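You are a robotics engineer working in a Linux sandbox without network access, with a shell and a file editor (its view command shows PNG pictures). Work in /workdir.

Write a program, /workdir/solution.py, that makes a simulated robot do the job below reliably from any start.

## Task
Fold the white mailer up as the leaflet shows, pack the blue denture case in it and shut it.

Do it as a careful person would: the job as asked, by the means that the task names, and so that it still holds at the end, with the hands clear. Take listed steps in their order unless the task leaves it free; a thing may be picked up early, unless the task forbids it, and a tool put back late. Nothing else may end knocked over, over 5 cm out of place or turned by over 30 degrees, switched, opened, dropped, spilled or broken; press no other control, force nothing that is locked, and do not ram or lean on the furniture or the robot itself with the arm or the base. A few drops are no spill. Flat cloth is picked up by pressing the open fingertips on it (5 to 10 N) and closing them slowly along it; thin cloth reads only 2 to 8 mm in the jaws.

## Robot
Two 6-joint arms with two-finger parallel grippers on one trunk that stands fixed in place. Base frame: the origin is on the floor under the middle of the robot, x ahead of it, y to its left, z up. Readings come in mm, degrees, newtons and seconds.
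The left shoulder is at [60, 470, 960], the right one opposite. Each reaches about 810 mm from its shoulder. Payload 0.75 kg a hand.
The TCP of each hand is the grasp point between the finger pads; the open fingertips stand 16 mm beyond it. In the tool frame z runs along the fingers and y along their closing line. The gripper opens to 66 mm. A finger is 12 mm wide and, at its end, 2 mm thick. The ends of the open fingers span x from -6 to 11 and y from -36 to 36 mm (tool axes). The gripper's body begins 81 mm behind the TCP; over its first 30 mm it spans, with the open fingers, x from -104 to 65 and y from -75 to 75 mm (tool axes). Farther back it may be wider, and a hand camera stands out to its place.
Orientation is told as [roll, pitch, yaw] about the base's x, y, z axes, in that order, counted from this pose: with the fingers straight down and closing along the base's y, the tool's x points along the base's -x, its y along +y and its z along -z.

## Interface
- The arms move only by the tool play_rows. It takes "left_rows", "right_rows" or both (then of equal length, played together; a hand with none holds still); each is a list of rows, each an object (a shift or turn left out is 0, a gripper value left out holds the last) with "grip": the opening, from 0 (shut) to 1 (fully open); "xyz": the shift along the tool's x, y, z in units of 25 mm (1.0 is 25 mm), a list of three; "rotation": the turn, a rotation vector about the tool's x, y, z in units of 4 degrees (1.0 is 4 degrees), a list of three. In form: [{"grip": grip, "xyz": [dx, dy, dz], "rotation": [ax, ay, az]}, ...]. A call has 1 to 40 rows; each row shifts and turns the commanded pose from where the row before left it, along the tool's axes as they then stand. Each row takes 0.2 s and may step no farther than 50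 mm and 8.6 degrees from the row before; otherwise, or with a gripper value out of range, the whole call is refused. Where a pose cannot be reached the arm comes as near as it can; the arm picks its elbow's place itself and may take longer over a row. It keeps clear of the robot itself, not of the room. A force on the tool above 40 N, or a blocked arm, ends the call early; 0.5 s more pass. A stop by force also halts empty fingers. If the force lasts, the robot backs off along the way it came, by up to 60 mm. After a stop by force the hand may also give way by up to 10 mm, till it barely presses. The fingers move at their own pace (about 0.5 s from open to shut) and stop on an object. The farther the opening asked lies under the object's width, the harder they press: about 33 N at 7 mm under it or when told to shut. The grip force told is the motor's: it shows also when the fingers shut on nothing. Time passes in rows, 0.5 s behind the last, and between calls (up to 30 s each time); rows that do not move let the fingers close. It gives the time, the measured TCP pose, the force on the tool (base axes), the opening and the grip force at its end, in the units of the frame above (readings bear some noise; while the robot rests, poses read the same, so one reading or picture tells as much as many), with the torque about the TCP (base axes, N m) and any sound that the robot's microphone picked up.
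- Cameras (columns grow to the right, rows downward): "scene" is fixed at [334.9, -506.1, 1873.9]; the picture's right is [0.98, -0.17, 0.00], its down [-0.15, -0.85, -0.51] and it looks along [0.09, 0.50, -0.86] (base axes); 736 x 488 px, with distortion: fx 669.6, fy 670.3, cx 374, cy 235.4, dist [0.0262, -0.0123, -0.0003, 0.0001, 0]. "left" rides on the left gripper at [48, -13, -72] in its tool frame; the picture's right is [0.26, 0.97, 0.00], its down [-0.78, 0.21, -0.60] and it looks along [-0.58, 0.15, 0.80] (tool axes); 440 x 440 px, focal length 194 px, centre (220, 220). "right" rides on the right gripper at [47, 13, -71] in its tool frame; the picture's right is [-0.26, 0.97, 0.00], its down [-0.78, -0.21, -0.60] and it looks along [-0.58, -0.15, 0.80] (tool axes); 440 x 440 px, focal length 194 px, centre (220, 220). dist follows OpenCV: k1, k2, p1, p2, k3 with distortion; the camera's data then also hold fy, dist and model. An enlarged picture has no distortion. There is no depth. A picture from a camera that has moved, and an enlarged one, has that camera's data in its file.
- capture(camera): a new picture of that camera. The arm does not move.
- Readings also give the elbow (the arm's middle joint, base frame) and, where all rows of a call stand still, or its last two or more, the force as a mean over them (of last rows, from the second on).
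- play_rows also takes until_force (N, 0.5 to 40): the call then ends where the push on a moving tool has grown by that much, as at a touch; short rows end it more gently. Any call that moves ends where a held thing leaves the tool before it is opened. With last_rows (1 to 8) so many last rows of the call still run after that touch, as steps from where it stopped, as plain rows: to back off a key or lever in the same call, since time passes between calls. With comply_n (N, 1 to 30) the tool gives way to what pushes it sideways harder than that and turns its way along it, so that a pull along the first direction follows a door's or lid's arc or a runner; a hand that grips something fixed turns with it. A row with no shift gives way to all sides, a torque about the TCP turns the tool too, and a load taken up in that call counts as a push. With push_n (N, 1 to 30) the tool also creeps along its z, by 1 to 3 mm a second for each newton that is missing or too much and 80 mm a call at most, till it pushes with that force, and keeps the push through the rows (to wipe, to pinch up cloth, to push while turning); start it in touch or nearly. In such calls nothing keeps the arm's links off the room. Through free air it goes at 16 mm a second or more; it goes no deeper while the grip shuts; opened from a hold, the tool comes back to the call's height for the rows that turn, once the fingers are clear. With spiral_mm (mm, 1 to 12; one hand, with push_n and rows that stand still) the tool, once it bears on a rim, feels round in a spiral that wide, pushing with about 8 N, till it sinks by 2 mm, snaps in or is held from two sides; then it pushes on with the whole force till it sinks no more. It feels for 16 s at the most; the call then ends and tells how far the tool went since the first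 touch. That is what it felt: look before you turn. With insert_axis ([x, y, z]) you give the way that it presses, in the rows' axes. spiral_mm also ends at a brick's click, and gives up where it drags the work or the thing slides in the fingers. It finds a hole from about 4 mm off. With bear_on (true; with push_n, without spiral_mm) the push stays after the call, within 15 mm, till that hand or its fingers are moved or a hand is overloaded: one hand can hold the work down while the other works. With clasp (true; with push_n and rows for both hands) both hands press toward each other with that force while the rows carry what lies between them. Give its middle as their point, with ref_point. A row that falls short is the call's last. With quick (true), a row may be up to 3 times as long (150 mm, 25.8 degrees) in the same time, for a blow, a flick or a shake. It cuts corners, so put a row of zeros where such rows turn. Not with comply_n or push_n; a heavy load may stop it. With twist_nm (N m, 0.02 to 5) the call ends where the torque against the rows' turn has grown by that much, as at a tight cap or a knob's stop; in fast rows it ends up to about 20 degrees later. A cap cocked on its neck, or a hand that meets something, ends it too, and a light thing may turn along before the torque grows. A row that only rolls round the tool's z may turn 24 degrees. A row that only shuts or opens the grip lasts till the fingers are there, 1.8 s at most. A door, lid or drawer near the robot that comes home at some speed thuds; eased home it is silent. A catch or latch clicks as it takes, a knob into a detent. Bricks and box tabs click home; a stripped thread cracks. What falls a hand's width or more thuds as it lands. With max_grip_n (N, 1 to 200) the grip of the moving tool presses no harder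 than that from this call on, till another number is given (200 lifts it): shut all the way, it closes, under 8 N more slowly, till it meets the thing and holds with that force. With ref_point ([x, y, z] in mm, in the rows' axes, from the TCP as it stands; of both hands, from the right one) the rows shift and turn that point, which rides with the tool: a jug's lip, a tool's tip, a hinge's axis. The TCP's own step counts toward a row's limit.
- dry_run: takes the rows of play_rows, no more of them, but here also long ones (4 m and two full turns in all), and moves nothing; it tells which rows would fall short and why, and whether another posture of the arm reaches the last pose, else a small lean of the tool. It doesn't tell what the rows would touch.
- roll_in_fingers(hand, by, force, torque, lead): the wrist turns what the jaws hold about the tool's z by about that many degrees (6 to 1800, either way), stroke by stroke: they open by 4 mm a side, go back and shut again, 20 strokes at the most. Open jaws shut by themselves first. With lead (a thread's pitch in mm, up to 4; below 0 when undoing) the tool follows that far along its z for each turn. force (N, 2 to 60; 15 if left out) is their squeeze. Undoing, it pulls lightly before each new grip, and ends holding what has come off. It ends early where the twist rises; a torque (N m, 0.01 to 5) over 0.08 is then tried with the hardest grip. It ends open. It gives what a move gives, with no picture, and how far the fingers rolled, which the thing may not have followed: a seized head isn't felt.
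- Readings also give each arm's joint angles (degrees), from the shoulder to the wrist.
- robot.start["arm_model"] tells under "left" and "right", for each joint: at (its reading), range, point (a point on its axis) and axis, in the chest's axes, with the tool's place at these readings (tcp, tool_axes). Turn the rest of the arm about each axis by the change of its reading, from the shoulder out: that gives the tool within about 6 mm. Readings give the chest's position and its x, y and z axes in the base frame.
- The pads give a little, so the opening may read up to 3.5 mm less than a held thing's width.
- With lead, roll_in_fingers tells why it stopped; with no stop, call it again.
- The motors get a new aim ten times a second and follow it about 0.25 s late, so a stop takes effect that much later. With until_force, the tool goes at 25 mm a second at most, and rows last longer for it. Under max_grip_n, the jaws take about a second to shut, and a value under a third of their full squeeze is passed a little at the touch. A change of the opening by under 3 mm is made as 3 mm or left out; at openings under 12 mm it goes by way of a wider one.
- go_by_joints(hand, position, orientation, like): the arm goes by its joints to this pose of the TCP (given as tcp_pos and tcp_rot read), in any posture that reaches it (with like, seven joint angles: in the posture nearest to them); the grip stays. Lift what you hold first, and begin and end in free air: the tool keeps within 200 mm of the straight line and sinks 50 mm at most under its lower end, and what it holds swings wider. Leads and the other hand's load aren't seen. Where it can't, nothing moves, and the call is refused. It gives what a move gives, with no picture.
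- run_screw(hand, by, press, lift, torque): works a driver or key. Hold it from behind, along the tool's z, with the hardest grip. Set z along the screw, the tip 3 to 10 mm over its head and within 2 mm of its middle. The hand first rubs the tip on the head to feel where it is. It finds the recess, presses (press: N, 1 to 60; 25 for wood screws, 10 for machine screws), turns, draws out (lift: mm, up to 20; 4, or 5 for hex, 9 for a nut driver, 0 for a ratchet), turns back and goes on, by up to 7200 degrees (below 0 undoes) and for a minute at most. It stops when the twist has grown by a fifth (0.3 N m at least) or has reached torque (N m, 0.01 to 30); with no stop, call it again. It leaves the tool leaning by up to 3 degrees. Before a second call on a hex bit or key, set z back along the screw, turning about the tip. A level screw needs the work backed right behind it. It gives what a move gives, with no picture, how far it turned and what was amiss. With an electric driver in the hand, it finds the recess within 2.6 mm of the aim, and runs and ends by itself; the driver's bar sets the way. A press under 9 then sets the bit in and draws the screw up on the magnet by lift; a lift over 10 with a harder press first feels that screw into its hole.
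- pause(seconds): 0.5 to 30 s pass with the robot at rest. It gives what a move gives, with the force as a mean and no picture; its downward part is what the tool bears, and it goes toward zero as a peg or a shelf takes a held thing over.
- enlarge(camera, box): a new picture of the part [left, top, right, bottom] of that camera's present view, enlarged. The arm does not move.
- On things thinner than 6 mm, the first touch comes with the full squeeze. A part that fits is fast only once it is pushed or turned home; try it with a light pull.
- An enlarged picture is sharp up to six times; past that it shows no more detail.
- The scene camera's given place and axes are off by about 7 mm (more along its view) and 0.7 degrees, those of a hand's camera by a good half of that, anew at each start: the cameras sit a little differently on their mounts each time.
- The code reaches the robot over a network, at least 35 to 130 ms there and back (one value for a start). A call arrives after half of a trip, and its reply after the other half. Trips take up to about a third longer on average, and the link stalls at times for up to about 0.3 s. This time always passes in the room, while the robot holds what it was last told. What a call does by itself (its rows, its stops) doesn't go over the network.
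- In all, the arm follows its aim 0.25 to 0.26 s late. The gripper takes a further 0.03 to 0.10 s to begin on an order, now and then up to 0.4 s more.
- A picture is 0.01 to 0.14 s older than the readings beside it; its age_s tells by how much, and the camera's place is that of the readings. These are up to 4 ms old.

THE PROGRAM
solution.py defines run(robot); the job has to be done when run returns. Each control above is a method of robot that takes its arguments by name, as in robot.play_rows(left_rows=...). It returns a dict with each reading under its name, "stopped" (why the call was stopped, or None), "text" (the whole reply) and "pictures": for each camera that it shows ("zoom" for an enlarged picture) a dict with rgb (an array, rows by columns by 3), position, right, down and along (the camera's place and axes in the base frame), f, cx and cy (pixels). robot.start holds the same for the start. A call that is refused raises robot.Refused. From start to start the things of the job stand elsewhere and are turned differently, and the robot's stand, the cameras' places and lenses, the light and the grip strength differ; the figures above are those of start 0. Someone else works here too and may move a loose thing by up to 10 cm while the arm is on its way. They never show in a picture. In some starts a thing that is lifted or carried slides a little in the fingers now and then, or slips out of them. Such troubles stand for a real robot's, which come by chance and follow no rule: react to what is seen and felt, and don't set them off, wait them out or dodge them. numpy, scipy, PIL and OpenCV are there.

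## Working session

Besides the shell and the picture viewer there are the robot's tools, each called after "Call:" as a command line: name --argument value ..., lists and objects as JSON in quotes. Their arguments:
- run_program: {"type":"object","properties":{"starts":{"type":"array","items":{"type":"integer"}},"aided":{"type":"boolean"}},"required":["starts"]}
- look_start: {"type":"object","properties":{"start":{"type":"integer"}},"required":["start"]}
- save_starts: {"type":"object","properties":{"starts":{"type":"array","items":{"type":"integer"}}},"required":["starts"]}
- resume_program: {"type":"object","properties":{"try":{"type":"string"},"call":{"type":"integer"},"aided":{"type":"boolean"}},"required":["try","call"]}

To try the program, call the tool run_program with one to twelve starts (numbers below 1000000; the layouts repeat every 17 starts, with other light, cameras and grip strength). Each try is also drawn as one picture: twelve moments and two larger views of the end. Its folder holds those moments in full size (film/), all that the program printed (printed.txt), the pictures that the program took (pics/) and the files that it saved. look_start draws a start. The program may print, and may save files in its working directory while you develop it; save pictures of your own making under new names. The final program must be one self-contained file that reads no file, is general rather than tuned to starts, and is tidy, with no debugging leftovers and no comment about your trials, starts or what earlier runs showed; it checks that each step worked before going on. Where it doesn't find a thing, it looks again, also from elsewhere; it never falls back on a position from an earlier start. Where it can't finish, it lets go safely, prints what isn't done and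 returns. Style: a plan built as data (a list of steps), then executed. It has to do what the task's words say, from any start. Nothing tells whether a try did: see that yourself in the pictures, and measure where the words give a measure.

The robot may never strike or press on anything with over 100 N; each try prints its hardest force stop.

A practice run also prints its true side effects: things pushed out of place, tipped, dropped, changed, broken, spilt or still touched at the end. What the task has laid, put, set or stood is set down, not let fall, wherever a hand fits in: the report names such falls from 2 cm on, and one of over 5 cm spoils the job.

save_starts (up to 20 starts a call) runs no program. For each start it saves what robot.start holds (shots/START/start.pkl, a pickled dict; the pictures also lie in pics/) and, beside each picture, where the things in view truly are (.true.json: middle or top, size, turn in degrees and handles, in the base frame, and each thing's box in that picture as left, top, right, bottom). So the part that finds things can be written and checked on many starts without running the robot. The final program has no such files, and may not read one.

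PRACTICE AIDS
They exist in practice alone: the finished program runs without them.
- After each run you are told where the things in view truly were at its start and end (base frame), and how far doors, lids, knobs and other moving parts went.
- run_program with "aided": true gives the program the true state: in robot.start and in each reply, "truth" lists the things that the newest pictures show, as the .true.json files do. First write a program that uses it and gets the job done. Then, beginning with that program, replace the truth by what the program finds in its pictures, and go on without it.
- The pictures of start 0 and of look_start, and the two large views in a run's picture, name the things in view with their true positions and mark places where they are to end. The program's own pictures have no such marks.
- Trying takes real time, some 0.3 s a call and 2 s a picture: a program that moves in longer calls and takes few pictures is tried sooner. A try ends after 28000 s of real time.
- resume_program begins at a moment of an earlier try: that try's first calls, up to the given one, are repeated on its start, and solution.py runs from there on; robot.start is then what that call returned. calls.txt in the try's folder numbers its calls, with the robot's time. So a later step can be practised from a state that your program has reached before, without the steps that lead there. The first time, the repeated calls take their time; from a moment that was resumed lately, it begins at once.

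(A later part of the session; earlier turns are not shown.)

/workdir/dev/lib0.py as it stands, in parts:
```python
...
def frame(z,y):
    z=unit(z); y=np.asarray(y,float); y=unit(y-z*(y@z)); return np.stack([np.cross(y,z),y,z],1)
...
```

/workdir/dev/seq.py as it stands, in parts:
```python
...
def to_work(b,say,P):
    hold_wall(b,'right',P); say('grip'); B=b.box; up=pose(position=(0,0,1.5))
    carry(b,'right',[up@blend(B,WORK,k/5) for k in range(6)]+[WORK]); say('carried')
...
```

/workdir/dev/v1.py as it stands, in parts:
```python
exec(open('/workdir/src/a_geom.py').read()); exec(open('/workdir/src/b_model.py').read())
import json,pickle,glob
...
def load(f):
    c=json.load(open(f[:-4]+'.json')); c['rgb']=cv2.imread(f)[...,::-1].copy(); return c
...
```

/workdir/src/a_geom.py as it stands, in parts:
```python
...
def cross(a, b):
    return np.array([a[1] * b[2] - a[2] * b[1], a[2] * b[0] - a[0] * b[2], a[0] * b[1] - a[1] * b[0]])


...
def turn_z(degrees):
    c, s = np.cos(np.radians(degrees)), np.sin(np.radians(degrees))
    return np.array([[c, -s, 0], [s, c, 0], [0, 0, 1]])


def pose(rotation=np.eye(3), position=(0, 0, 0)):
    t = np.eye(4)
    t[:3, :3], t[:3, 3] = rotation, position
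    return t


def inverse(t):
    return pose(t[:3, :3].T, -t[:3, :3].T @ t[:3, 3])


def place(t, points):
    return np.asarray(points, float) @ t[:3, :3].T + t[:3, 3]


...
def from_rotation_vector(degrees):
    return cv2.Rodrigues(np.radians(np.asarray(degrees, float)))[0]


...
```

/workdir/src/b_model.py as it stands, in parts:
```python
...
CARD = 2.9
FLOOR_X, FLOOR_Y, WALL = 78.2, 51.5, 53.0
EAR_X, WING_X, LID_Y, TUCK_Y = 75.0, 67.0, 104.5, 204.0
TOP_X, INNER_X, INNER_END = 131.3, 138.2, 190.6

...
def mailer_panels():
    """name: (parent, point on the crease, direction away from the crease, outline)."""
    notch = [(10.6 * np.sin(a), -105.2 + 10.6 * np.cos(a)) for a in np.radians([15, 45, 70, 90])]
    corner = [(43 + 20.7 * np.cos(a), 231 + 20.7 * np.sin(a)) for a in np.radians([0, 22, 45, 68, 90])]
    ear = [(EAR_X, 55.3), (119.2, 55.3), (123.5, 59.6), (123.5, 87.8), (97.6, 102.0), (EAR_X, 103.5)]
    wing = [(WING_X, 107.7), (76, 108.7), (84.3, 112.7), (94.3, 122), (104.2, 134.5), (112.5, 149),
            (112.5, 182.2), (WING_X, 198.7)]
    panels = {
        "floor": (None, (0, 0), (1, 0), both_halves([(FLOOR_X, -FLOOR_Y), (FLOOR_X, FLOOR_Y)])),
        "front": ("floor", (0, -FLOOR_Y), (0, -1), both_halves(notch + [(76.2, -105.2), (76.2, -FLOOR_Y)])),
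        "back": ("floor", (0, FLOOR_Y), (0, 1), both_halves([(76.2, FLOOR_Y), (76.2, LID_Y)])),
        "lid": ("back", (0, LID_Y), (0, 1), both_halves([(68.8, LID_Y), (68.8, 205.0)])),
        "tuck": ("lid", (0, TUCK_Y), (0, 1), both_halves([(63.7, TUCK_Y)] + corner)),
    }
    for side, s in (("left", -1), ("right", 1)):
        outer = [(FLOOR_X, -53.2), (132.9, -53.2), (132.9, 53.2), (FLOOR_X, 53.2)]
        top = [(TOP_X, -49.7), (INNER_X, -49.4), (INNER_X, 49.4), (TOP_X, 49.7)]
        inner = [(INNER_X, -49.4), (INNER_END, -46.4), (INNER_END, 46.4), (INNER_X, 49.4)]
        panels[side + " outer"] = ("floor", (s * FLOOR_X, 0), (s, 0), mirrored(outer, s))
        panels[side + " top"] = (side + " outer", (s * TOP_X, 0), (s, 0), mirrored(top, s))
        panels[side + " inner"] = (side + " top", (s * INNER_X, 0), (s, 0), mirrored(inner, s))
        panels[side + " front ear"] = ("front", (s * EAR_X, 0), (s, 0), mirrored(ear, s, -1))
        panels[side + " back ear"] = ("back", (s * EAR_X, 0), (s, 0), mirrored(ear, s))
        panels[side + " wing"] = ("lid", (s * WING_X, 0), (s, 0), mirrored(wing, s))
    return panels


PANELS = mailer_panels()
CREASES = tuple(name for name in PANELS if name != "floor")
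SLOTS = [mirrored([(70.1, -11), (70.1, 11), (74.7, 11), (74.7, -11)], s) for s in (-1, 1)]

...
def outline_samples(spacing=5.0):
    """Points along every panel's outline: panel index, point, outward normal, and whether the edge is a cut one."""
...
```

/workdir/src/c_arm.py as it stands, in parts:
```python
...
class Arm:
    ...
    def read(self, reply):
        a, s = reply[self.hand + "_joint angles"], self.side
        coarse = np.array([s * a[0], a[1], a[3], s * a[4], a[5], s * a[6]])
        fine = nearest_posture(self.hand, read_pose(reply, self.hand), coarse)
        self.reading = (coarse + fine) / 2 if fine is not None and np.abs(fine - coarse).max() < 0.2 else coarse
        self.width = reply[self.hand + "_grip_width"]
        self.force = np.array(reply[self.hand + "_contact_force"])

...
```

View /workdir/pics/t.png

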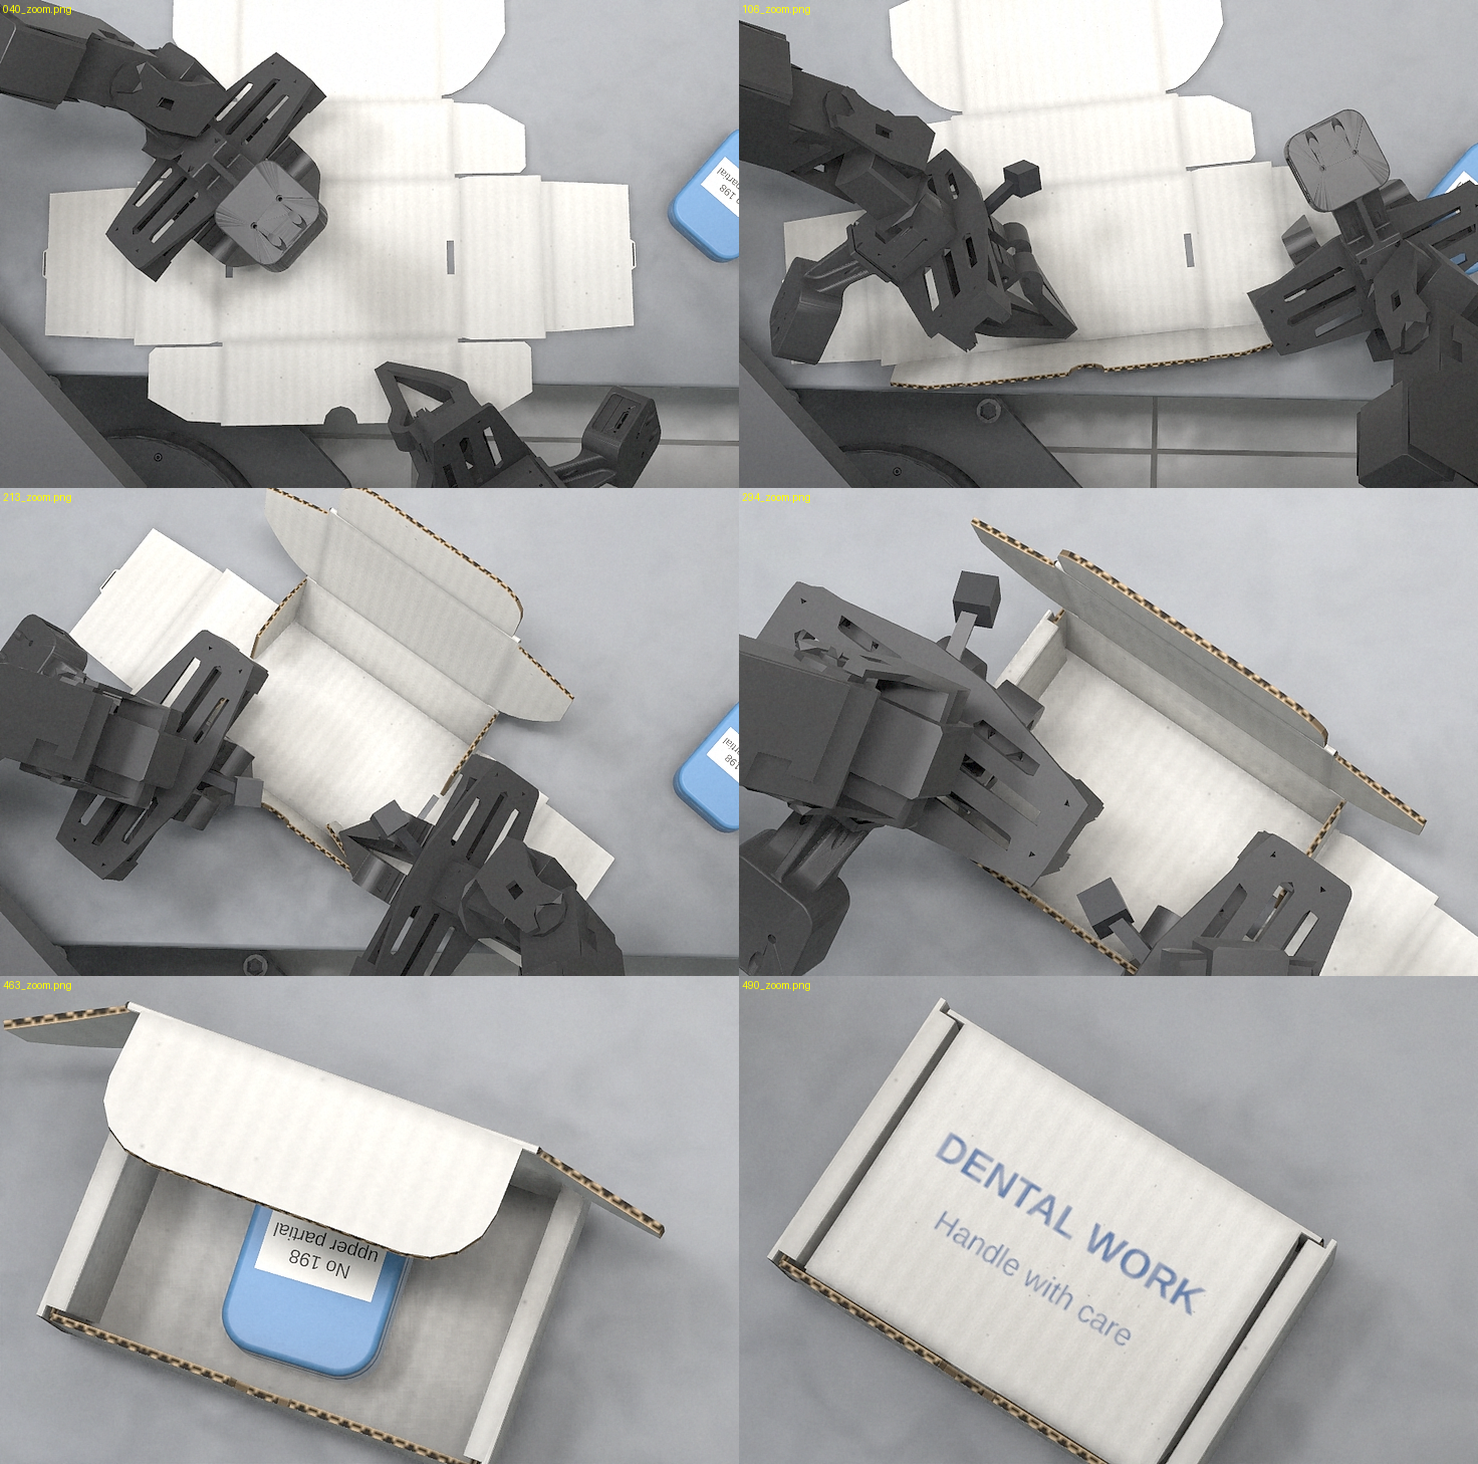

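```bash
cd /workdir; export OMP_NUM_THREADS=1; python3 - <<'E'
import json,glob,numpy as np
exec(open('src/a_geom.py').read())
C={0:245,1:265,2:225,3:345,4:300,5:315,6:345,7:235,8:345,9:225,10:269,11:260,12:215,13:265,14:300,15:0,16:290}
W=pose(turn_z(-80),(390,65,0))
for i in range(17):
    T={}
    for f in glob.glob(f'shots/{i}/pics/*.true.json'):
        for t in json.load(open(f))['things']: T[t['name']]=t
    m=T['white mailer']; c=T.get('blue denture case')
    if i==0: print(T.keys()); print(m); print(c); print(T.get('leaflet'))
    uv=lambda p:(round((p[0]-p[1])/2**.5),round((p[0]+p[1]-C[i])/2**.5))
    l=T.get('leaflet')
    print(i,C[i],'blank',m['centre'][:2],m['yaw'],'uv',uv(m['centre']),'case',c and (c['centre'][:2],c['yaw'],uv(c['centre']),place(inverse(W),c['centre'])[:2].round()),'leaf',l and (uv(l['centre']),l['yaw']), m['centre'][2])
E
```

```text
dict_keys(['white mailer', 'blue denture case', 'white mailer inside', 'white mailer left outer wall', 'white mailer left front ear', 'white mailer left wall top', 'white mailer left inner wall', 'white mailer left back ear', 'white mailer front wall', 'white mailer back wall', 'white mailer left lid wing', 'white mailer right front ear', 'white mailer right outer wall', 'white mailer lid', 'white mailer right back ear', 'white mailer right wall top'])
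{'name': 'white mailer', 'centre': [382.0, 44.0, 741.0], 'size': [156.0, 103.0, 3.0], 'yaw': -44.0, 'tilt': 0, 'foot_top_z': [740.0, 743.0], 'box': [132, 102, 226, 191]}
{'name': 'blue denture case', 'centre': [635.0, -128.0, 754.0], 'size': [56.0, 80.0, 28.0], 'yaw': -31.0, 'tilt': 0, 'foot_top_z': [740.0, 768.0]}
None
0 245 blank [382.0, 44.0] -44.0 uv (239, 128) case ([635.0, -128.0], -31.0, (540, 185), array([233., 208.])) leaf None 741.0
1 265 blank [362.0, 41.0] -64.0 uv (227, 98) case ([624.0, -137.0], 70.0, (538, 157), array([240., 195.])) leaf None 741.0
2 225 blank [401.0, 190.0] -73.0 uv (149, 259) case ([567.0, 7.0], 118.0, (396, 247), array([ 88., 164.])) leaf ((194, 604), -44.0) 741.0
3 345 blank [413.0, 114.0] -28.0 uv (211, 129) case ([603.0, -99.0], -124.0, (496, 112), array([198., 181.])) leaf None 741.0
4 300 blank [307.0, 163.0] -41.0 uv (102, 120) case ([530.0, -22.0], -93.0, (390, 147), array([110., 123.])) leaf ((136, 542), -55.0) 741.0
5 315 blank [339.0, 190.0] -62.0 uv (105, 151) case ([586.0, 35.0], 112.0, (390, 216), array([ 64., 188.])) leaf ((81, 549), -44.0) 741.0
6 345 blank [379.0, 151.0] -38.0 uv (161, 131) case ([551.0, 9.0], 140.0, (383, 152), array([ 83., 149.])) leaf ((260, 496), -60.0) 741.0
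7 235 blank [419.0, 47.0] -56.0 uv (263, 163) case ([651.0, -92.0], -106.0, (525, 229), array([200., 230.])) leaf None 741.0
8 345 blank [426.0, 296.0] -164.0 uv (92, 267) case ([492.0, -30.0], 38.0, (369, 83), array([111.,  84.])) leaf None 741.0
9 225 blank [399.0, 25.0] -34.0 uv (264, 141) case ([655.0, -99.0], 109.0, (533, 234), array([208., 232.])) leaf None 741.0
10 269 blank [429.0, 57.0] -40.0 uv (263, 153) case ([570.0, -127.0], 92.0, (493, 123), array([220., 144.])) leaf None 741.0
11 260 blank [406.0, 127.0] -64.0 uv (197, 193) case ([633.0, 64.0], 108.0, (402, 309), array([ 43., 239.])) leaf None 741.0
12 215 blank [328.0, 250.0] -57.0 uv (55, 257) case ([528.0, 101.0], 94.0, (302, 293), array([-11., 142.])) leaf ((138, 615), -46.0) 741.0
13 265 blank [308.0, 107.0] -17.0 uv (142, 106) case ([566.0, 18.0], 72.0, (387, 226), array([ 77., 165.])) leaf None 741.0
14 300 blank [363.0, 140.0] -51.0 uv (158, 144) case ([557.0, -19.0], 30.0, (407, 168), array([112., 150.])) leaf None 741.0
15 0 blank [378.0, -49.0] -112.0 uv (302, 233) case ([407.0, -329.0], 130.0, (520, 55), array([391., -52.])) leaf None 741.0
16 290 blank [307.0, 134.0] -51.0 uv (122, 107) case ([498.0, 41.0], -58.0, (323, 176), array([ 42., 102.])) leaf ((169, 506), -49.0) 741.0
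```

```bash
cd /workdir; export OMP_NUM_THREADS=1 OPENBLAS_NUM_THREADS=1; cat > src/d_eye.py <<'E'


# ---------------------------------------------------------------- pictures

def nudge_of(six):
    return pose(from_rotation_vector(six[3:]), six[:3])


def sample(image, pixels):
    pixels = np.clip(pixels, -9, 9999).astype(np.float32)
    flat = pixels.reshape(len(pixels), -1, 2)
    out = cv2.remap(image, flat[..., 0], flat[..., 1], cv2.INTER_LINEAR, borderMode=cv2.BORDER_REPLICATE)
    return out.reshape(pixels.shape[:-1] + image.shape[2:])


class View:
    """A picture, with its camera's lens and place."""

    def __init__(self, picture):
        self.rgb = picture["rgb"].astype(np.float32)
        self.grey = cv2.GaussianBlur(self.rgb.mean(2), (0, 0), 0.7)
        self.size = np.array(self.grey.shape[::-1])
        u, _, v = np.linalg.svd(np.stack([picture[axis] for axis in ("right", "down", "along")], 1))
        self.told = self.frame = pose(u @ v, picture["position"])
        self.focal = np.array([picture["f"], picture.get("fy", picture["f"])])
        self.centre = np.array([picture["cx"], picture["cy"]]) - 0.5
        self.bulge = picture.get("dist", (0.0, 0.0))[:2]

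    def pixels(self, points, frame=None):
        seen = place(inverse(self.frame if frame is None else frame), points)
        ray = seen[..., :2] / np.maximum(seen[..., 2:], 1e-3)
        r2 = np.minimum((ray ** 2).sum(-1, keepdims=True), 1.0)
        return self.centre + self.focal * ray * (1 + self.bulge[0] * r2 + self.bulge[1] * r2 ** 2)

    def on_plane(self, pixels, height):
        ray = (np.asarray(pixels, float) - self.centre) / self.focal
        ray = ray / (1 + self.bulge[0] * (ray ** 2).sum(-1, keepdims=True))
        ray = np.concatenate([ray, np.ones_like(ray[..., :1])], -1) @ self.frame[:3, :3].T
        return self.frame[:3, 3] + ray * (height - self.frame[2, 3]) / ray[..., 2:]

    def shows(self, pixels, margin=3):
        return ((pixels > margin) & (pixels < self.size - 1 - margin)).all(-1)


class Chart:
    """A picture laid out on the bench's plane: rows run along x, columns along y."""

    def __init__(self, view, height, step):
        self.origin, self.step = np.array([100.0, -520.0]), step
        self.cells = np.stack(np.meshgrid(np.arange(100.0, 860.0, step), np.arange(-520.0, 600.0, step),
                                          indexing="ij"), -1)
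        self.points = np.concatenate([self.cells, np.full_like(self.cells[..., :1], height)], -1)
        pixels = view.pixels(self.points)
        self.seen = view.shows(pixels)
        blur = 0.4 * np.linalg.norm(pixels[len(pixels) // 2, len(pixels) // 2 + 1] - pixels[len(pixels) // 2, len(pixels) // 2])
        self.rgb = sample(cv2.GaussianBlur(view.rgb, (0, 0), blur), pixels)
        self.light = np.log(self.rgb.mean(2) + 6)
        self.slope = np.stack(np.gradient(self.light), -1) * self.seen[..., None]

    def at(self, image, points):
        return sample(image, (np.asarray(points)[..., 1::-1] - self.origin[::-1]) / self.step)


# ---------------------------------------------------------------- the flat blank

OUTLINE = outline_samples(3.0)
RIM = np.c_[OUTLINE[1], np.full(len(OUTLINE[1]), CARD)][OUTLINE[3]]
RIM_OUT = np.c_[OUTLINE[2], np.zeros(len(OUTLINE[2]))][OUTLINE[3]]


def search_blank(view, height):
    """The flat blank's rough pose anywhere on the bench, and how much of its outline is seen there."""
    chart = Chart(view, height + CARD, 4.0)
    slope = chart.slope / (np.linalg.norm(chart.slope, axis=2, keepdims=True) + 0.03)
    reach, best = 68, (-1.0, None)
    for yaw in range(-180, 180, 2):
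        cells = np.rint(RIM @ turn_z(yaw).T / chart.step).astype(int) + reach
        score = 0.0
        for axis in range(2):
            kernel = np.zeros((2 * reach + 1,) * 2, np.float32)
            np.add.at(kernel, (cells[:, 0], cells[:, 1]), -(RIM_OUT @ turn_z(yaw).T)[:, axis] / len(RIM))
            score = score + cv2.filter2D(slope[..., axis].copy(), -1, kernel, borderType=cv2.BORDER_CONSTANT)
        if score.max() > best[0]:
            cell = np.unravel_index(score.argmax(), score.shape)
            best = (score.max(), pose(turn_z(yaw), (*chart.cells[cell], height)))
    return best[::-1]


def across(view, points, outward, frame=None):
    """Pixels of points on edges, and the edges' outward normals in the picture."""
    pixels = view.pixels(points, frame)
    return pixels, view.pixels(points + 0.5 * outward, frame) - pixels


def edge_normals(view, points, along, outward):
    pixels = view.pixels(points)
    tangent = view.pixels(points + 0.5 * along) - pixels
    normals = tangent[:, ::-1] * (1, -1) / (np.linalg.norm(tangent, axis=1, keepdims=True) + 1e-9)
    side = ((view.pixels(points + 0.5 * outward) - pixels) * normals).sum(1, keepdims=True)
    return pixels, normals * np.where(side < 0, -1, 1)


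def nearest_peak(strength, offsets, clear, reach):
    """For each row of edge strengths the offset and the height of the nearest clear peak."""
    rows = np.arange(len(strength))
    k = ((np.minimum(strength, clear) + 0.1 * strength) * np.exp(-0.5 * (offsets / reach) ** 2))[:, 1:-1].argmax(1) + 1
    for _ in range(3):
        climb = (strength[rows, k + 1] > strength[rows, k]).astype(int) - (strength[rows, k - 1] > strength[rows, k])
        k = np.clip(k + climb, 1, len(offsets) - 2)
    a, b, c = (strength[rows, k + d] for d in (-1, 0, 1))
    return offsets[k] + (offsets[1] - offsets[0]) * np.clip(0.5 * (a - c) / (a - 2 * b + c - 1e-6), -1, 1), b


def fit_lines(misses, start, spread, found, noise):
    """Robust least squares with a prior about zero; gives the parameters and the last misses."""
    x = start
    base = misses(x)
    slopes = np.stack([(misses(x + 0.01 * step) - base) / 0.01 for step in np.diag(spread)], 1)
    for _ in range(4):
        weight = found / (1 + (base / noise) ** 2) ** 2 / (4 * noise) ** 2
        normal = slopes.T @ (slopes * weight[:, None]) + np.eye(len(x))
        step = np.linalg.solve(normal, -slopes.T @ (weight * base) - x / spread)
        x, base = x + step * spread, base + slopes @ step
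    return x, base


def fit_blank(view, blank_at, spread, reaches):
    """Fits the parameters of the flat blank's pose to its bright outline; gives them, the number of
    outline points that agree and the number in view."""
    x, spread = np.zeros(len(spread)), np.asarray(spread, float)
    for reach in reaches:
        blank = blank_at(x)
        outward = RIM_OUT @ blank[:3, :3].T
        pixels, normals = edge_normals(view, place(blank, RIM), np.cross(blank[:3, 2], outward), outward)
        offsets = np.arange(-reach - 1, reach + 5.01, 0.5)
        grey = sample(view.grey, pixels[:, None] + offsets[:, None] * normals[:, None])
        shown = view.shows(pixels)
        if shown.sum() < 30:
            return x, 0, 1
        white = np.percentile(grey[shown], 85)
        free = (grey[:, :-10] > 0.5 * white) & (grey[:, 10:] > 0.22 * white)
        shift, height = nearest_peak((grey[:, :-10] - grey[:, 2:-8]) * free / white, offsets[1:-9], 0.1, reach)
        found, goal = shown & (height > 0.03), (pixels * normals).sum(1) + shift
        x, misses = fit_lines(lambda p: (view.pixels(place(blank_at(p), RIM)) * normals).sum(1) - goal,
                              x, spread, found, max(0.5, reach / 4))
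    return x, int((found & (np.abs(misses) < 1.0)).sum()), int((shown & free.any(1)).sum())
E
python3 - <<'E'
s=open('/workdir/src/d_eye.py').read()
i=s.index('def across('); j=s.index('def edge_normals')
open('/workdir/src/d_eye.py','w').write(s[:i]+s[j:])
E
cat > dev/all.py <<'E'
import glob,sys,pickle,json,time
for f in sorted(glob.glob('/workdir/src/[a-y]*.py')): exec(compile(open(f).read(),f,'exec'))
np.set_printoptions(precision=1,suppress=True,linewidth=200)
def loadpic(f):
    c=json.load(open(f[:-4]+'.json')); c['rgb']=cv2.imread(f)[...,::-1].copy(); return c
def shot_truth(i):
    T={}
    for f in glob.glob(f'/workdir/shots/{i}/pics/*.true.json'):
        for t in json.load(open(f))['things']: T[t['name']]=t
    return T
def shot_view(i): return View(pickle.load(open(f'/workdir/shots/{i}/start.pkl','rb'))['pictures']['scene'])
def tile(ims,cols,out='/workdir/pics/t.png'):
    ims=list(ims)+[ims[0]*0]*(-len(ims)%cols); cv2.imwrite(out,np.vstack([np.hstack(ims[k:k+cols]) for k in range(0,len(ims),cols)]))
def gam(rgb,g=.7): return (255*np.clip(rgb/255.,0,1)**g).astype(np.uint8)[...,::-1].copy()
def yaw_of_(B): return np.degrees(np.arctan2(B[1,0],B[0,0]))
E
cat > dev/t1.py <<'E'
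exec(open('/workdir/dev/all.py').read())
out={}
for i in range(17):
    v=shot_view(i); t0=time.time(); B,sc=search_blank(v,740.); m=shot_truth(i)['white mailer']
    f=lambda x:B@nudge_of(np.r_[x[:3],0,0,x[3]])
    x,good,n=fit_blank(v,f,[10,10,20,3],(6,4,3,2)); B2=f(x); out[i]=B2
    print(i,round(sc,2),B[:2,3]-m['centre'][:2],round(yaw_of_(B)-m['yaw']),'fit',B2[:3,3]-[*m['centre'][:2],740],round(yaw_of_(B2)-m['yaw'],1),good,n,round(time.time()-t0,1))
    f=lambda x:B@nudge_of(np.r_[x[:2],0,0,0,x[2]]); out[i]=f(fit_blank(v,f,[10,10,3],(6,4,3,2))[0])
pickle.dump(out,open('/workdir/dev/blanks.pkl','wb'))
E
python3 dev/t1.py
```

```text
0 0.72 [ 10. -12.] 0 fit [ 9.3 -6.8 -8.3] 0.0 603 633 1.4
1 0.72 [-10.  -5.] 0 fit [-11.6  -2.3  -9.3] 0.4 532 567 1.3
2 0.69 [ 3. -6.] 1 fit [ 2.6 -8.3  6.3] 0.2 629 637 1.5
3 0.5 [-1.  6.] 0 fit [  0.7  10.8 -22.1] 0.6 507 525 1.3
4 0.62 [ -7. -19.] -1 fit [ -7.  -12.9 -16.8] -0.5 507 539 1.4
5 0.64 [-7. -6.] 0 fit [ -4.6  -7.1 -13.5] 0.2 632 637 1.4
6 0.65 [5. 5.] 0 fit [ 7.4  5.1 -8.4] 1.0 574 637 1.4
7 0.7 [-3. 21.] 0 fit [-1.1 20.7  3.6] -0.2 616 637 1.4
8 0.66 [ 6. -8.] 0 fit [  8.9  -5.6 -15.1] -0.3 601 611 1.4
9 0.6 [13.  7.] 0 fit [ 13.2  17.5 -20.7] -0.8 624 636 1.5
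10 0.6 [-21.   7.] 0 fit [-18.3  11.1 -15.3] -0.6 613 637 1.5
11 0.53 [ 2. -3.] 0 fit [  3.5   2.3 -11.3] -0.4 529 539 1.7
12 0.72 [ 4. -6.] -1 fit [ 5.  -2.8 -8.8] -0.5 632 637 1.8
13 0.61 [8. 9.] 1 fit [ 7.8  9.9 -4.6] 0.3 482 518 1.5
14 0.75 [ 1. -8.] -1 fit [-0.4 -8.6 -0. ] -1.0 540 610 1.7
15 0.62 [-2.  9.] 0 fit [-4.2  6.2  2. ] 0.8 530 553 1.7
16 0.47 [-3. -6.] -1 fit [ -2.1  -1.5 -17.2] 0.2 405 448 1.6
```

```bash
cd /workdir; export OMP_NUM_THREADS=1 OPENBLAS_NUM_THREADS=1; cat dev/cal1.py | cut -c1-220; python3 - <<'E'
exec(open('/workdir/dev/all.py').read())
import collections
D=collections.defaultdict(list)
for i in range(17):
    T=shot_truth(i); m=T['white mailer']; B=pose(turn_z(m['yaw']),m['centre'])
    for k,t in T.items():
        if k.startswith('white mailer '): D[k].append((place(inverse(B),t['centre']),t.get('size')))
for k,v in D.items(): print(k,len(v),np.mean([a for a,_ in v],0),v[0][1])
print(shot_truth(0)['white mailer front wall'])
E
```

```text
import sys
exec(open('/workdir/dev/v1.py').read().split("if __name__")[0]); exec(open('/workdir/src/c_arm.py').read())
out={}
for run in ('014_start10','014_start7'):
    L=pickle.load(open(f'/workdir/runs/{run}/log.pkl','rb')); data=[]
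    for h in HANDS:
        D=[e['note'] for e in L if 'cmd' in e.get('note',{}) and e['note']['hand']==h]
        g=np.array([gravity_torques(h,d['q']) for d in D]); e=np.array([d['q']-d['cmd'] for d in D]); s=np.array([d['sense'] for d in D])
        for j in range(6):
            X=np.c_[np.ones(len(D)),g[:,j],-s[:,j],-s[:,j]*abs(g[:,j])]
            if j not in (1,2): X=X[:,:3]
            c=np.linalg.lstsq(X,e[:,j],rcond=None)[0]; print(run,h,j,c,'res',np.std(e[:,j]-X@c).round(2),'g',g[:,j].mean().round(2),g[:,j].std().round(2))
    last=None; files=[f for f in sorted(glob.glob(f'/workdir/runs/{run}/pics/*.png')) if '/000_' not in f]
    for e in L:
        for t in e['reply'].get('truth',[]):
            if t['name']=='white mailer':
                if last!=(t['centre'],t['yaw']): print(e['n'],e['name'],t['centre'],t['yaw'])
                last=(t['centre'],t['yaw'])
        if e['name']=='capture':
            h=e['note']['hand']; c=load(files.pop(0)); C=campose(c)
            B=pose(turn_z(last[1]),(*last[0][:2],740))
            M,info=fit(c,inverse(C)@B); good=info['ok']&(abs(info['r'])<1)
            data.append(dict(h=h,n=e['n'],q=e['note']['q'],M=M,cov=info['cov'],C=C,B=B,ok=info['ok'].sum(),good=good.sum()))
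    out[run]=data
    print([(d['ok'],d['good']) for d in data if d['good']<0.85*d['ok']])
pickle.dump(out,open('/workdir/dev/cal1.pkl','wb'))Traceback (most recent call last):
  File "<stdin>", line 7, in <module>
KeyError: 'centre'
```

```bash
cd /workdir; export OMP_NUM_THREADS=1 OPENBLAS_NUM_THREADS=1; cat > dev/t2.py <<'E'
exec(open('/workdir/dev/all.py').read())
import collections
print(shot_truth(0)['white mailer front wall'])
D=collections.defaultdict(list)
for i in range(17):
    T=shot_truth(i); m=T['white mailer']; B=pose(turn_z(m['yaw']),m['centre'])
    for k,t in T.items():
        c=t.get('centre',t.get('middle'))
        if k.startswith('white mailer ') and c: D[k].append((place(inverse(B),c),t.get('size')))
for k,v in D.items(): print(k,len(v),np.mean([a for a,_ in v],0),v[0][1])
E
python3 dev/t2.py
```

```text
{'name': 'white mailer front wall', 'centre': [327.0, -12.0, 741.0], 'moves': 'turns', 'axis': [-0.72, 0.7, 0.0], 'pivot': [346.0, 7.0, 741.0], 'now': 0.0, 'shut_open': [90.0, 0.0], 'box': [110, 72, 193, 152]}
white mailer left outer wall 14 [-105.1   -0.2    0. ] None
white mailer left front ear 12 [-97.  -76.8   0. ] None
white mailer left wall top 15 [-135.1   -0.2    0. ] None
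white mailer left inner wall 13 [-164.1   -0.3    0. ] None
white mailer left back ear 17 [-97.2  76.4   0. ] None
white mailer front wall 15 [  0.1 -77.7   0. ] None
white mailer back wall 16 [-0.1 78.3  0. ] None
white mailer left lid wing 16 [-86.2 155.    0. ] None
white mailer right front ear 12 [ 97.4 -76.6   0. ] None
white mailer right outer wall 13 [104.9  -0.1   0. ] None
white mailer lid 16 [ -0.1 154.3   0. ] None
white mailer right back ear 12 [97.1 76.5  0. ] None
white mailer right wall top 13 [134.8   0.    0. ] None
white mailer right inner wall 11 [163.7   0.1   0. ] None
white mailer tuck flap 11 [ -0.1 227.    0. ] None
white mailer right lid wing 9 [ 86.  155.2   0. ] None
```

```bash
cd /workdir; export OMP_NUM_THREADS=1 OPENBLAS_NUM_THREADS=1; cat > dev/t3.py <<'E'
exec(open('/workdir/dev/all.py').read())
data=pickle.load(open('/workdir/dev/cal1.pkl','rb')); S=float(sys.argv[1]); RIM0=RIM.copy(); RIM[:,:2]*=S
rows=[]; jobs=[]
for run in data:
    files=[f for f in sorted(glob.glob(f'/workdir/runs/{run}/pics/*.png')) if '/000_' not in f]
    jobs+=[(f,d['M']) for f,d in zip(files,data[run]) if d['good']>0.8*d['ok'] and d['good']>150][::2]
for f,M in jobs:
    v=View(loadpic(f)); v.frame=np.eye(4); M=M.copy(); M[:3,3]*=S if S<1 else .992; at=lambda x:M@nudge_of(x)
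    x,g,n=fit_blank(v,at,[9,9,9,3,3,3],(4,3,2)); B=at(x); o=RIM_OUT@B[:3,:3].T; P=place(B,RIM)
    px,nr=edge_normals(v,P,np.cross(B[:3,2],o),o); off=np.arange(-5,9.01,.5); G=sample(v.grey,px[:,None]+off[:,None]*nr[:,None]); w=np.percentile(G[v.shows(px)],85)
    sh,h=nearest_peak((G[:,:-10]-G[:,2:-8])*((G[:,:-10]>.5*w)&(G[:,10:]>.22*w))/w,off[1:-9],.1,3); k=((v.pixels(P+o*.5)-px)*nr).sum(1)*2
    rows.append(np.where(v.shows(px)&(h>.05)&(k>.7),sh/k,np.nan))
R=np.nanmedian(rows,0); pan=OUTLINE[0][OUTLINE[3]]; names=list(PANELS); key=np.c_[pan,RIM_OUT[:,:2].round(3)]; i=0
while i<len(key):
    j=i
    while j<len(key) and (key[j]==key[i]).all(): j+=1
    if RIM0[i:j,0].mean()>-1: print(names[pan[i]],RIM0[i,:2],RIM0[j-1,:2],RIM_OUT[i,:2],j-i,'d=',(R[i:j]+((RIM-RIM0)*RIM_OUT).sum(1)[i:j])[[0,(j-i)//4,(j-i)//2,3*(j-i)//4,-1]] if j-i>4 else (R[i:j]+((RIM-RIM0)*RIM_OUT).sum(1)[i:j]))
    i=j
E
python3 dev/t3.py 0.992 2>/dev/null
```

```text
floor [76.7 51.5] [-76.7  51.5] [0. 1.] 2 d= [0.2 0.2]
floor [-76.7 -51.5] [ 76.7 -51.5] [ 0. -1.] 2 d= [0.6 0.5]
front [  5.1 -96.3] [  5.1 -96.3] [-0.5 -0.9] 1 d= [-1.3]
front [  8.7 -99.6] [  8.7 -99.6] [-0.8 -0.5] 1 d= [-0.9]
front [  10.3 -103.4] [  10.3 -103.4] [-1.  -0.2] 1 d= [-0.4]
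front [  12.2 -105.2] [  74.6 -105.2] [ 0. -1.] 21 d= [-0.8 -0.8 -0.7 -0.7 -0.9]
front [  76.2 -103.6] [ 76.2 -53.1] [1. 0.] 2 d= [-0.7 -1. ]
front [  0. -95.] [  0. -95.] [ 0. -1.] 1 d= [-1.4]
back [76.2 53.1] [76.2 53.1] [1. 0.] 1 d= [-0.6]
back [ 74.7 104.5] [-74.7 104.5] [0. 1.] 4 d= [0.2 0.2 0.2 0.2]
lid [ 68.8 106. ] [ 68.8 203.5] [1. 0.] 3 d= [-0.8 -0.4 -0.4]
lid [ 67.3 205. ] [-67.3 205. ] [0. 1.] 4 d= [-1.9 -1.9 -1.8 -1.8]
tuck [ 63.7 205.5] [ 63.7 229.5] [1. 0.] 9 d= [-0.8 -0.7 -0.6 -0.7 -1. ]
tuck [ 63.3 232.9] [ 62.6 236.8] [1.  0.2] 2 d= [-1.3 -1.3]
tuck [ 61.1 240.5] [ 58.8 243.9] [0.8 0.6] 2 d= [-2. -2.]
tuck [ 55.9 246.8] [ 52.5 249.1] [0.6 0.8] 2 d= [-2.8 -2.5]
tuck [ 48.8 250.6] [ 44.9 251.3] [0.2 1. ] 2 d= [-2.6 -2.8]
tuck [ 41.5 251.7] [-41.5 251.7] [0. 1.] 28 d= [-2.2 -2.  -2.2 -1.9 -2.3]
right outer [ 79.7 -53.2] [131.4 -53.2] [ 0. -1.] 18 d= [-1.4 -0.3 -0.3 -0.3 -0.2]
right outer [132.9 -51.7] [132.9  51.7] [1. 0.] 2 d= [-1.1 -0.8]
right outer [131.4  53.2] [79.7 53.2] [0. 1.] 18 d= [-0.2 -0.4 -0.4 -0.5 -1.4]
right outer [78.2 51.7] [ 78.2 -51.7] [-1.  0.] 2 d= [-1.9 -1.9]
right top [133.  -49.6] [136.5 -49.5] [ 0. -1.] 2 d= [-0.8 -0.8]
right top [136.5  49.5] [133.   49.6] [0. 1.] 2 d= [-1.  -0.5]
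right inner [139.7 -49.3] [189.1 -46.5] [ 0.1 -1. ] 17 d= [-0.7 -0.7 -0.6 -0.6 -0.6]
right inner [190.6 -44.9] [190.6  44.9] [1. 0.] 30 d= [-1.4 -1.5 -0.5 -1.5 -1.5]
right inner [189.1  46.5] [139.7  49.3] [0.1 1. ] 17 d= [-0.5 -0.5 -0.7 -0.7 -0.9]
right front ear [  76.6 -103.4] [  96.  -102.1] [ 0.1 -1. ] 7 d= [-1.  -1.  -1.  -1.  -1.1]
right front ear [  99.  -101.2] [122.1 -88.6] [ 0.5 -0.9] 9 d= [-0.9 -1.1 -1.2 -1.4 -1.5]
right front ear [123.5 -86.2] [123.5 -61.2] [1. 0.] 9 d= [-1.  -1.1 -1.1 -1.1 -1. ]
right front ear [122.4 -58.5] [120.3 -56.4] [0.7 0.7] 2 d= [-0.1 -0.1]
right front ear [117.6 -55.3] [ 76.6 -55.3] [0. 1.] 14 d= [0.5 0.5 0.5 0.5 0.5]
right back ear [76.6 55.3] [117.6  55.3] [ 0. -1.] 14 d= [0.6 0.4 0.3 0.4 0.3]
right back ear [120.3  56.4] [122.4  58.5] [ 0.7 -0.7] 2 d= [-0.2 -0.2]
right back ear [123.5  61.2] [123.5  86.2] [1. 0.] 9 d= [-1. -1. -1. -1. -1.]
right back ear [122.1  88.6] [ 99.  101.2] [0.5 0.9] 9 d= [-1.7 -1.5 -1.3 -1.2 -1.1]
right back ear [ 96.  102.1] [ 76.6 103.4] [0.1 1. ] 7 d= [-1.2 -1.2 -1.3 -1.2 -1. ]
right wing [ 71.5 108.2] [ 74.5 108.5] [ 0.1 -1. ] 2 d= [0.6 0.4]
right wing [ 77.4 109.4] [ 82.9 112. ] [ 0.4 -0.9] 3 d= [-0.1 -0.1 -0.2]
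right wing [ 85.5 113.9] [ 93.  120.8] [ 0.7 -0.7] 4 d= [-0.7 -0.4 -0.2 -0.4]
right wing [ 95.3 123.2] [103.2 133.2] [ 0.8 -0.6] 5 d= [-0.8 -0.5 -0.7 -0.8 -1.1]
right wing [105.  135.9] [111.7 147.6] [ 0.9 -0.5] 5 d= [-1.1 -1.1 -1.1 -1.  -1.1]
right wing [112.5 150.5] [112.5 180.7] [1. 0.] 11 d= [-1.5 -1.3 -1.2 -1.3 -1.3]
right wing [111.1 182.7] [ 71.3 197.2] [0.3 0.9] 15 d= [-1.6 -1.4 -1.5 -1.5 -1.7]
floor [70.1 -9.4] [70.1  9.4] [1. 0.] 7 d= [-0.5 -0.5 -0.5 -0.5 -0.6]
floor [72.4 11. ] [72.4 11. ] [ 0. -1.] 1 d= [0.1]
floor [74.7  9.4] [74.7 -9.4] [-1.  0.] 7 d= [0.6 0.6 0.6 0.6 0.6]
floor [ 72.4 -11. ] [ 72.4 -11. ] [0. 1.] 1 d= [0.1]
```

```bash
cd /workdir; export OMP_NUM_THREADS=1 OPENBLAS_NUM_THREADS=1; python3 - <<'E'
s=open('src/b_model.py').read()
for a,b in [("131.3, 138.2, 190.6","131.3, 138.2, 189.1"),("(10.6 * np.sin(a), -105.2 + 10.6 * np.cos(a))","(11.0 * np.sin(a), -104.4 + 11.0 * np.cos(a))"),
("(43 + 20.7 * np.cos(a), 231 + 20.7 * np.sin(a))","(41 + 22.0 * np.cos(a), 227.6 + 22.0 * np.sin(a))"),
("[(EAR_X, 55.3), (119.2, 55.3), (123.5, 59.6), (123.5, 87.8), (97.6, 102.0), (EAR_X, 103.5)]","[(EAR_X, 54.9), (118.4, 54.9), (122.5, 58.9), (122.5, 86.6), (97.3, 100.9), (EAR_X, 102.4)]"),
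("[(WING_X, 107.7), (76, 108.7), (84.3, 112.7), (94.3, 122), (104.2, 134.5), (112.5, 149),\n            (112.5, 182.2), (WING_X, 198.7)]","[(WING_X, 107.1), (76, 108.4), (84.2, 112.9), (93.9, 122.3), (103.4, 134.9), (111.2, 149.3),\n            (111.2, 181.0), (WING_X, 197.1)]"),
("[(76.2, -105.2), (76.2, -FLOOR_Y)]","[(75.5, -104.4), (75.5, -FLOOR_Y)]"),("[(76.2, FLOOR_Y), (76.2, LID_Y)]","[(75.5, FLOOR_Y), (75.5, LID_Y)]"),
("[(68.8, LID_Y), (68.8, 205.0)]","[(68.3, LID_Y), (68.3, TUCK_Y)]"),("(63.7, TUCK_Y)","(63.0, TUCK_Y)"),
("[(FLOOR_X, -53.2), (132.9, -53.2), (132.9, 53.2), (FLOOR_X, 53.2)]","[(FLOOR_X, -52.9), (131.9, -52.9), (131.9, 52.9), (FLOOR_X, 52.9)]"),
("[(TOP_X, -49.7), (INNER_X, -49.4), (INNER_X, 49.4), (TOP_X, 49.7)]","[(TOP_X, -48.9), (INNER_X, -48.7), (INNER_X, 48.7), (TOP_X, 48.9)]"),
("[(INNER_X, -49.4), (INNER_END, -46.4), (INNER_END, 46.4), (INNER_X, 49.4)]","[(INNER_X, -48.7), (INNER_END, -45.9), (INNER_END, 45.9), (INNER_X, 48.7)]"),
("[(70.1, -11), (70.1, 11), (74.7, 11), (74.7, -11)]","[(69.6, -11), (69.6, 11), (74.1, 11), (74.1, -11)]")]:
    assert a in s,a; s=s.replace(a,b)
open('src/b_model.py','w').write(s)
E
python3 dev/t3.py 1 2>/dev/null | awk -F'd=' '{printf "%s", $2}' | tr -s ' '; echo; python3 dev/t1.py | awk '{print}' | cut -d' ' -f1-30 | sed 's/.*fit//' | tr '\n' ';'
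cat > dev/t4.py <<'E'
exec(open('/workdir/dev/all.py').read())
Bs=pickle.load(open('/workdir/dev/blanks.pkl','rb')); ims=[]
for i in range(17):
    c=Chart(shot_view(i),740.,2.0); g=np.linalg.norm(c.slope,axis=2); im=gam(c.rgb,.6)//2; im[...,2]=np.clip(im[...,2]+g*2500,0,255); ims.append(im[::-1,::-1][50:360,130:500].copy()); cv2.putText(ims[-1],str(i),(5,20),0,.7,(0,255,255),2)
tile(ims,5)
E
python3 dev/t4.py
```

```text
 [0.3 0.4] [0.5 0.5] [-0.2] [-0.1] [0.1] [ 0. 0. 0.1 0. -0.1] [-0. -0.2] [-0.2] [-0. 0.1] [0.2 0.3 0.2 0.2] [-0.5 -0.4 0.1 -0.2] [-0.7 -0.7 -0.7 -0.7] [-0.3 -0.1 -0.2 -0.2 -0.2] [-0.2 -0.1] [0.2 0.1] [-0.1 0. ] [-0.1 -0.2] [ 0. -0. 0.3 0.2 -0.1] [-1. -0. -0. -0. 0.] [-0.1 0.1] [ 0.1 -0.1 -0.1 -0.1 -1.1] [-0.1 -0. ] [-0.2 -0.2] [ 0. -0. 0. 0.1 -0.1] [ 0.1 0. 0.9 -0. -0. ] [ 0. -0. 0. -0.1 -0.1] [0. 0.1 0.1 0.1 0. ] [ 0.1 0.1 0.1 -0. -0.1] [-0.1 -0.1 -0.1 -0.1 -0. ] [0.1] [0.1 0.1 0.1 0.1 0.1] [ 0.3 -0. -0.1 0. -0. ] [0.1] [-0.1 -0. -0.1 -0. -0. ] [-0.1 -0.1 -0. -0. -0. ] [-0. -0.1 -0.1 -0.1 -0.1] [ 0.1 0.1 -0.1] [-0.4 -0.2 -0.4] [-0.5 -0.1 0. -0.3] [-0.2 -0. -0.1 -0.2 -0.4] [-0.2 -0.2 -0.1 -0. -0.1] [-0.1 -0.1 -0.1 -0.1 -0.1] [ 0.3 0.3 0.3 0. -0.2] [-0. -0. -0. -0. -0.] [0.2] [ 0. 0. -0. -0. -0.] [0.2]
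 [  8.8 -11.2   0.8] 0.1 594 616 1.3; [-9.2 -4.7 -1.8] 0.4 537 550 1.3; [  2.5 -13.   15.5] 0.1 616 620 1.3; [  0.2   8.8 -13.6] 0.6 496 512 1.3; [ -5.9 -15.9  -8.9] -0.6 511 522 1.3; [-4.9 -7.7 -5.2] 0.2 619 620 1.3; [ 7.4  3.3 -0.4] 1.0 584 620 1.3; [ 0.1 18.  11.4] -0.2 611 620 1.4; [ 8.  -7.4 -6.9] -0.3 589 594 1.3; [ 12.3  13.4 -11.6] -0.7 615 620 1.4; [-19.1   9.8  -6.9] -0.7 604 620 1.4; [ 3.3 -0.1 -3.7] -0.4 520 524 1.4; [ 4.3 -5.1  0.9] -0.5 620 620 1.4; [7.9 6.5 5.2] 0.3 479 501 1.4; [-4.8 -6.9  6.4] -1.0 555 593 1.3; [-5.9  1.7  8. ] 0.7 518 536 1.3; [ -1.3  -3.8 -10.5] 0.1 426 437 1.3;
```

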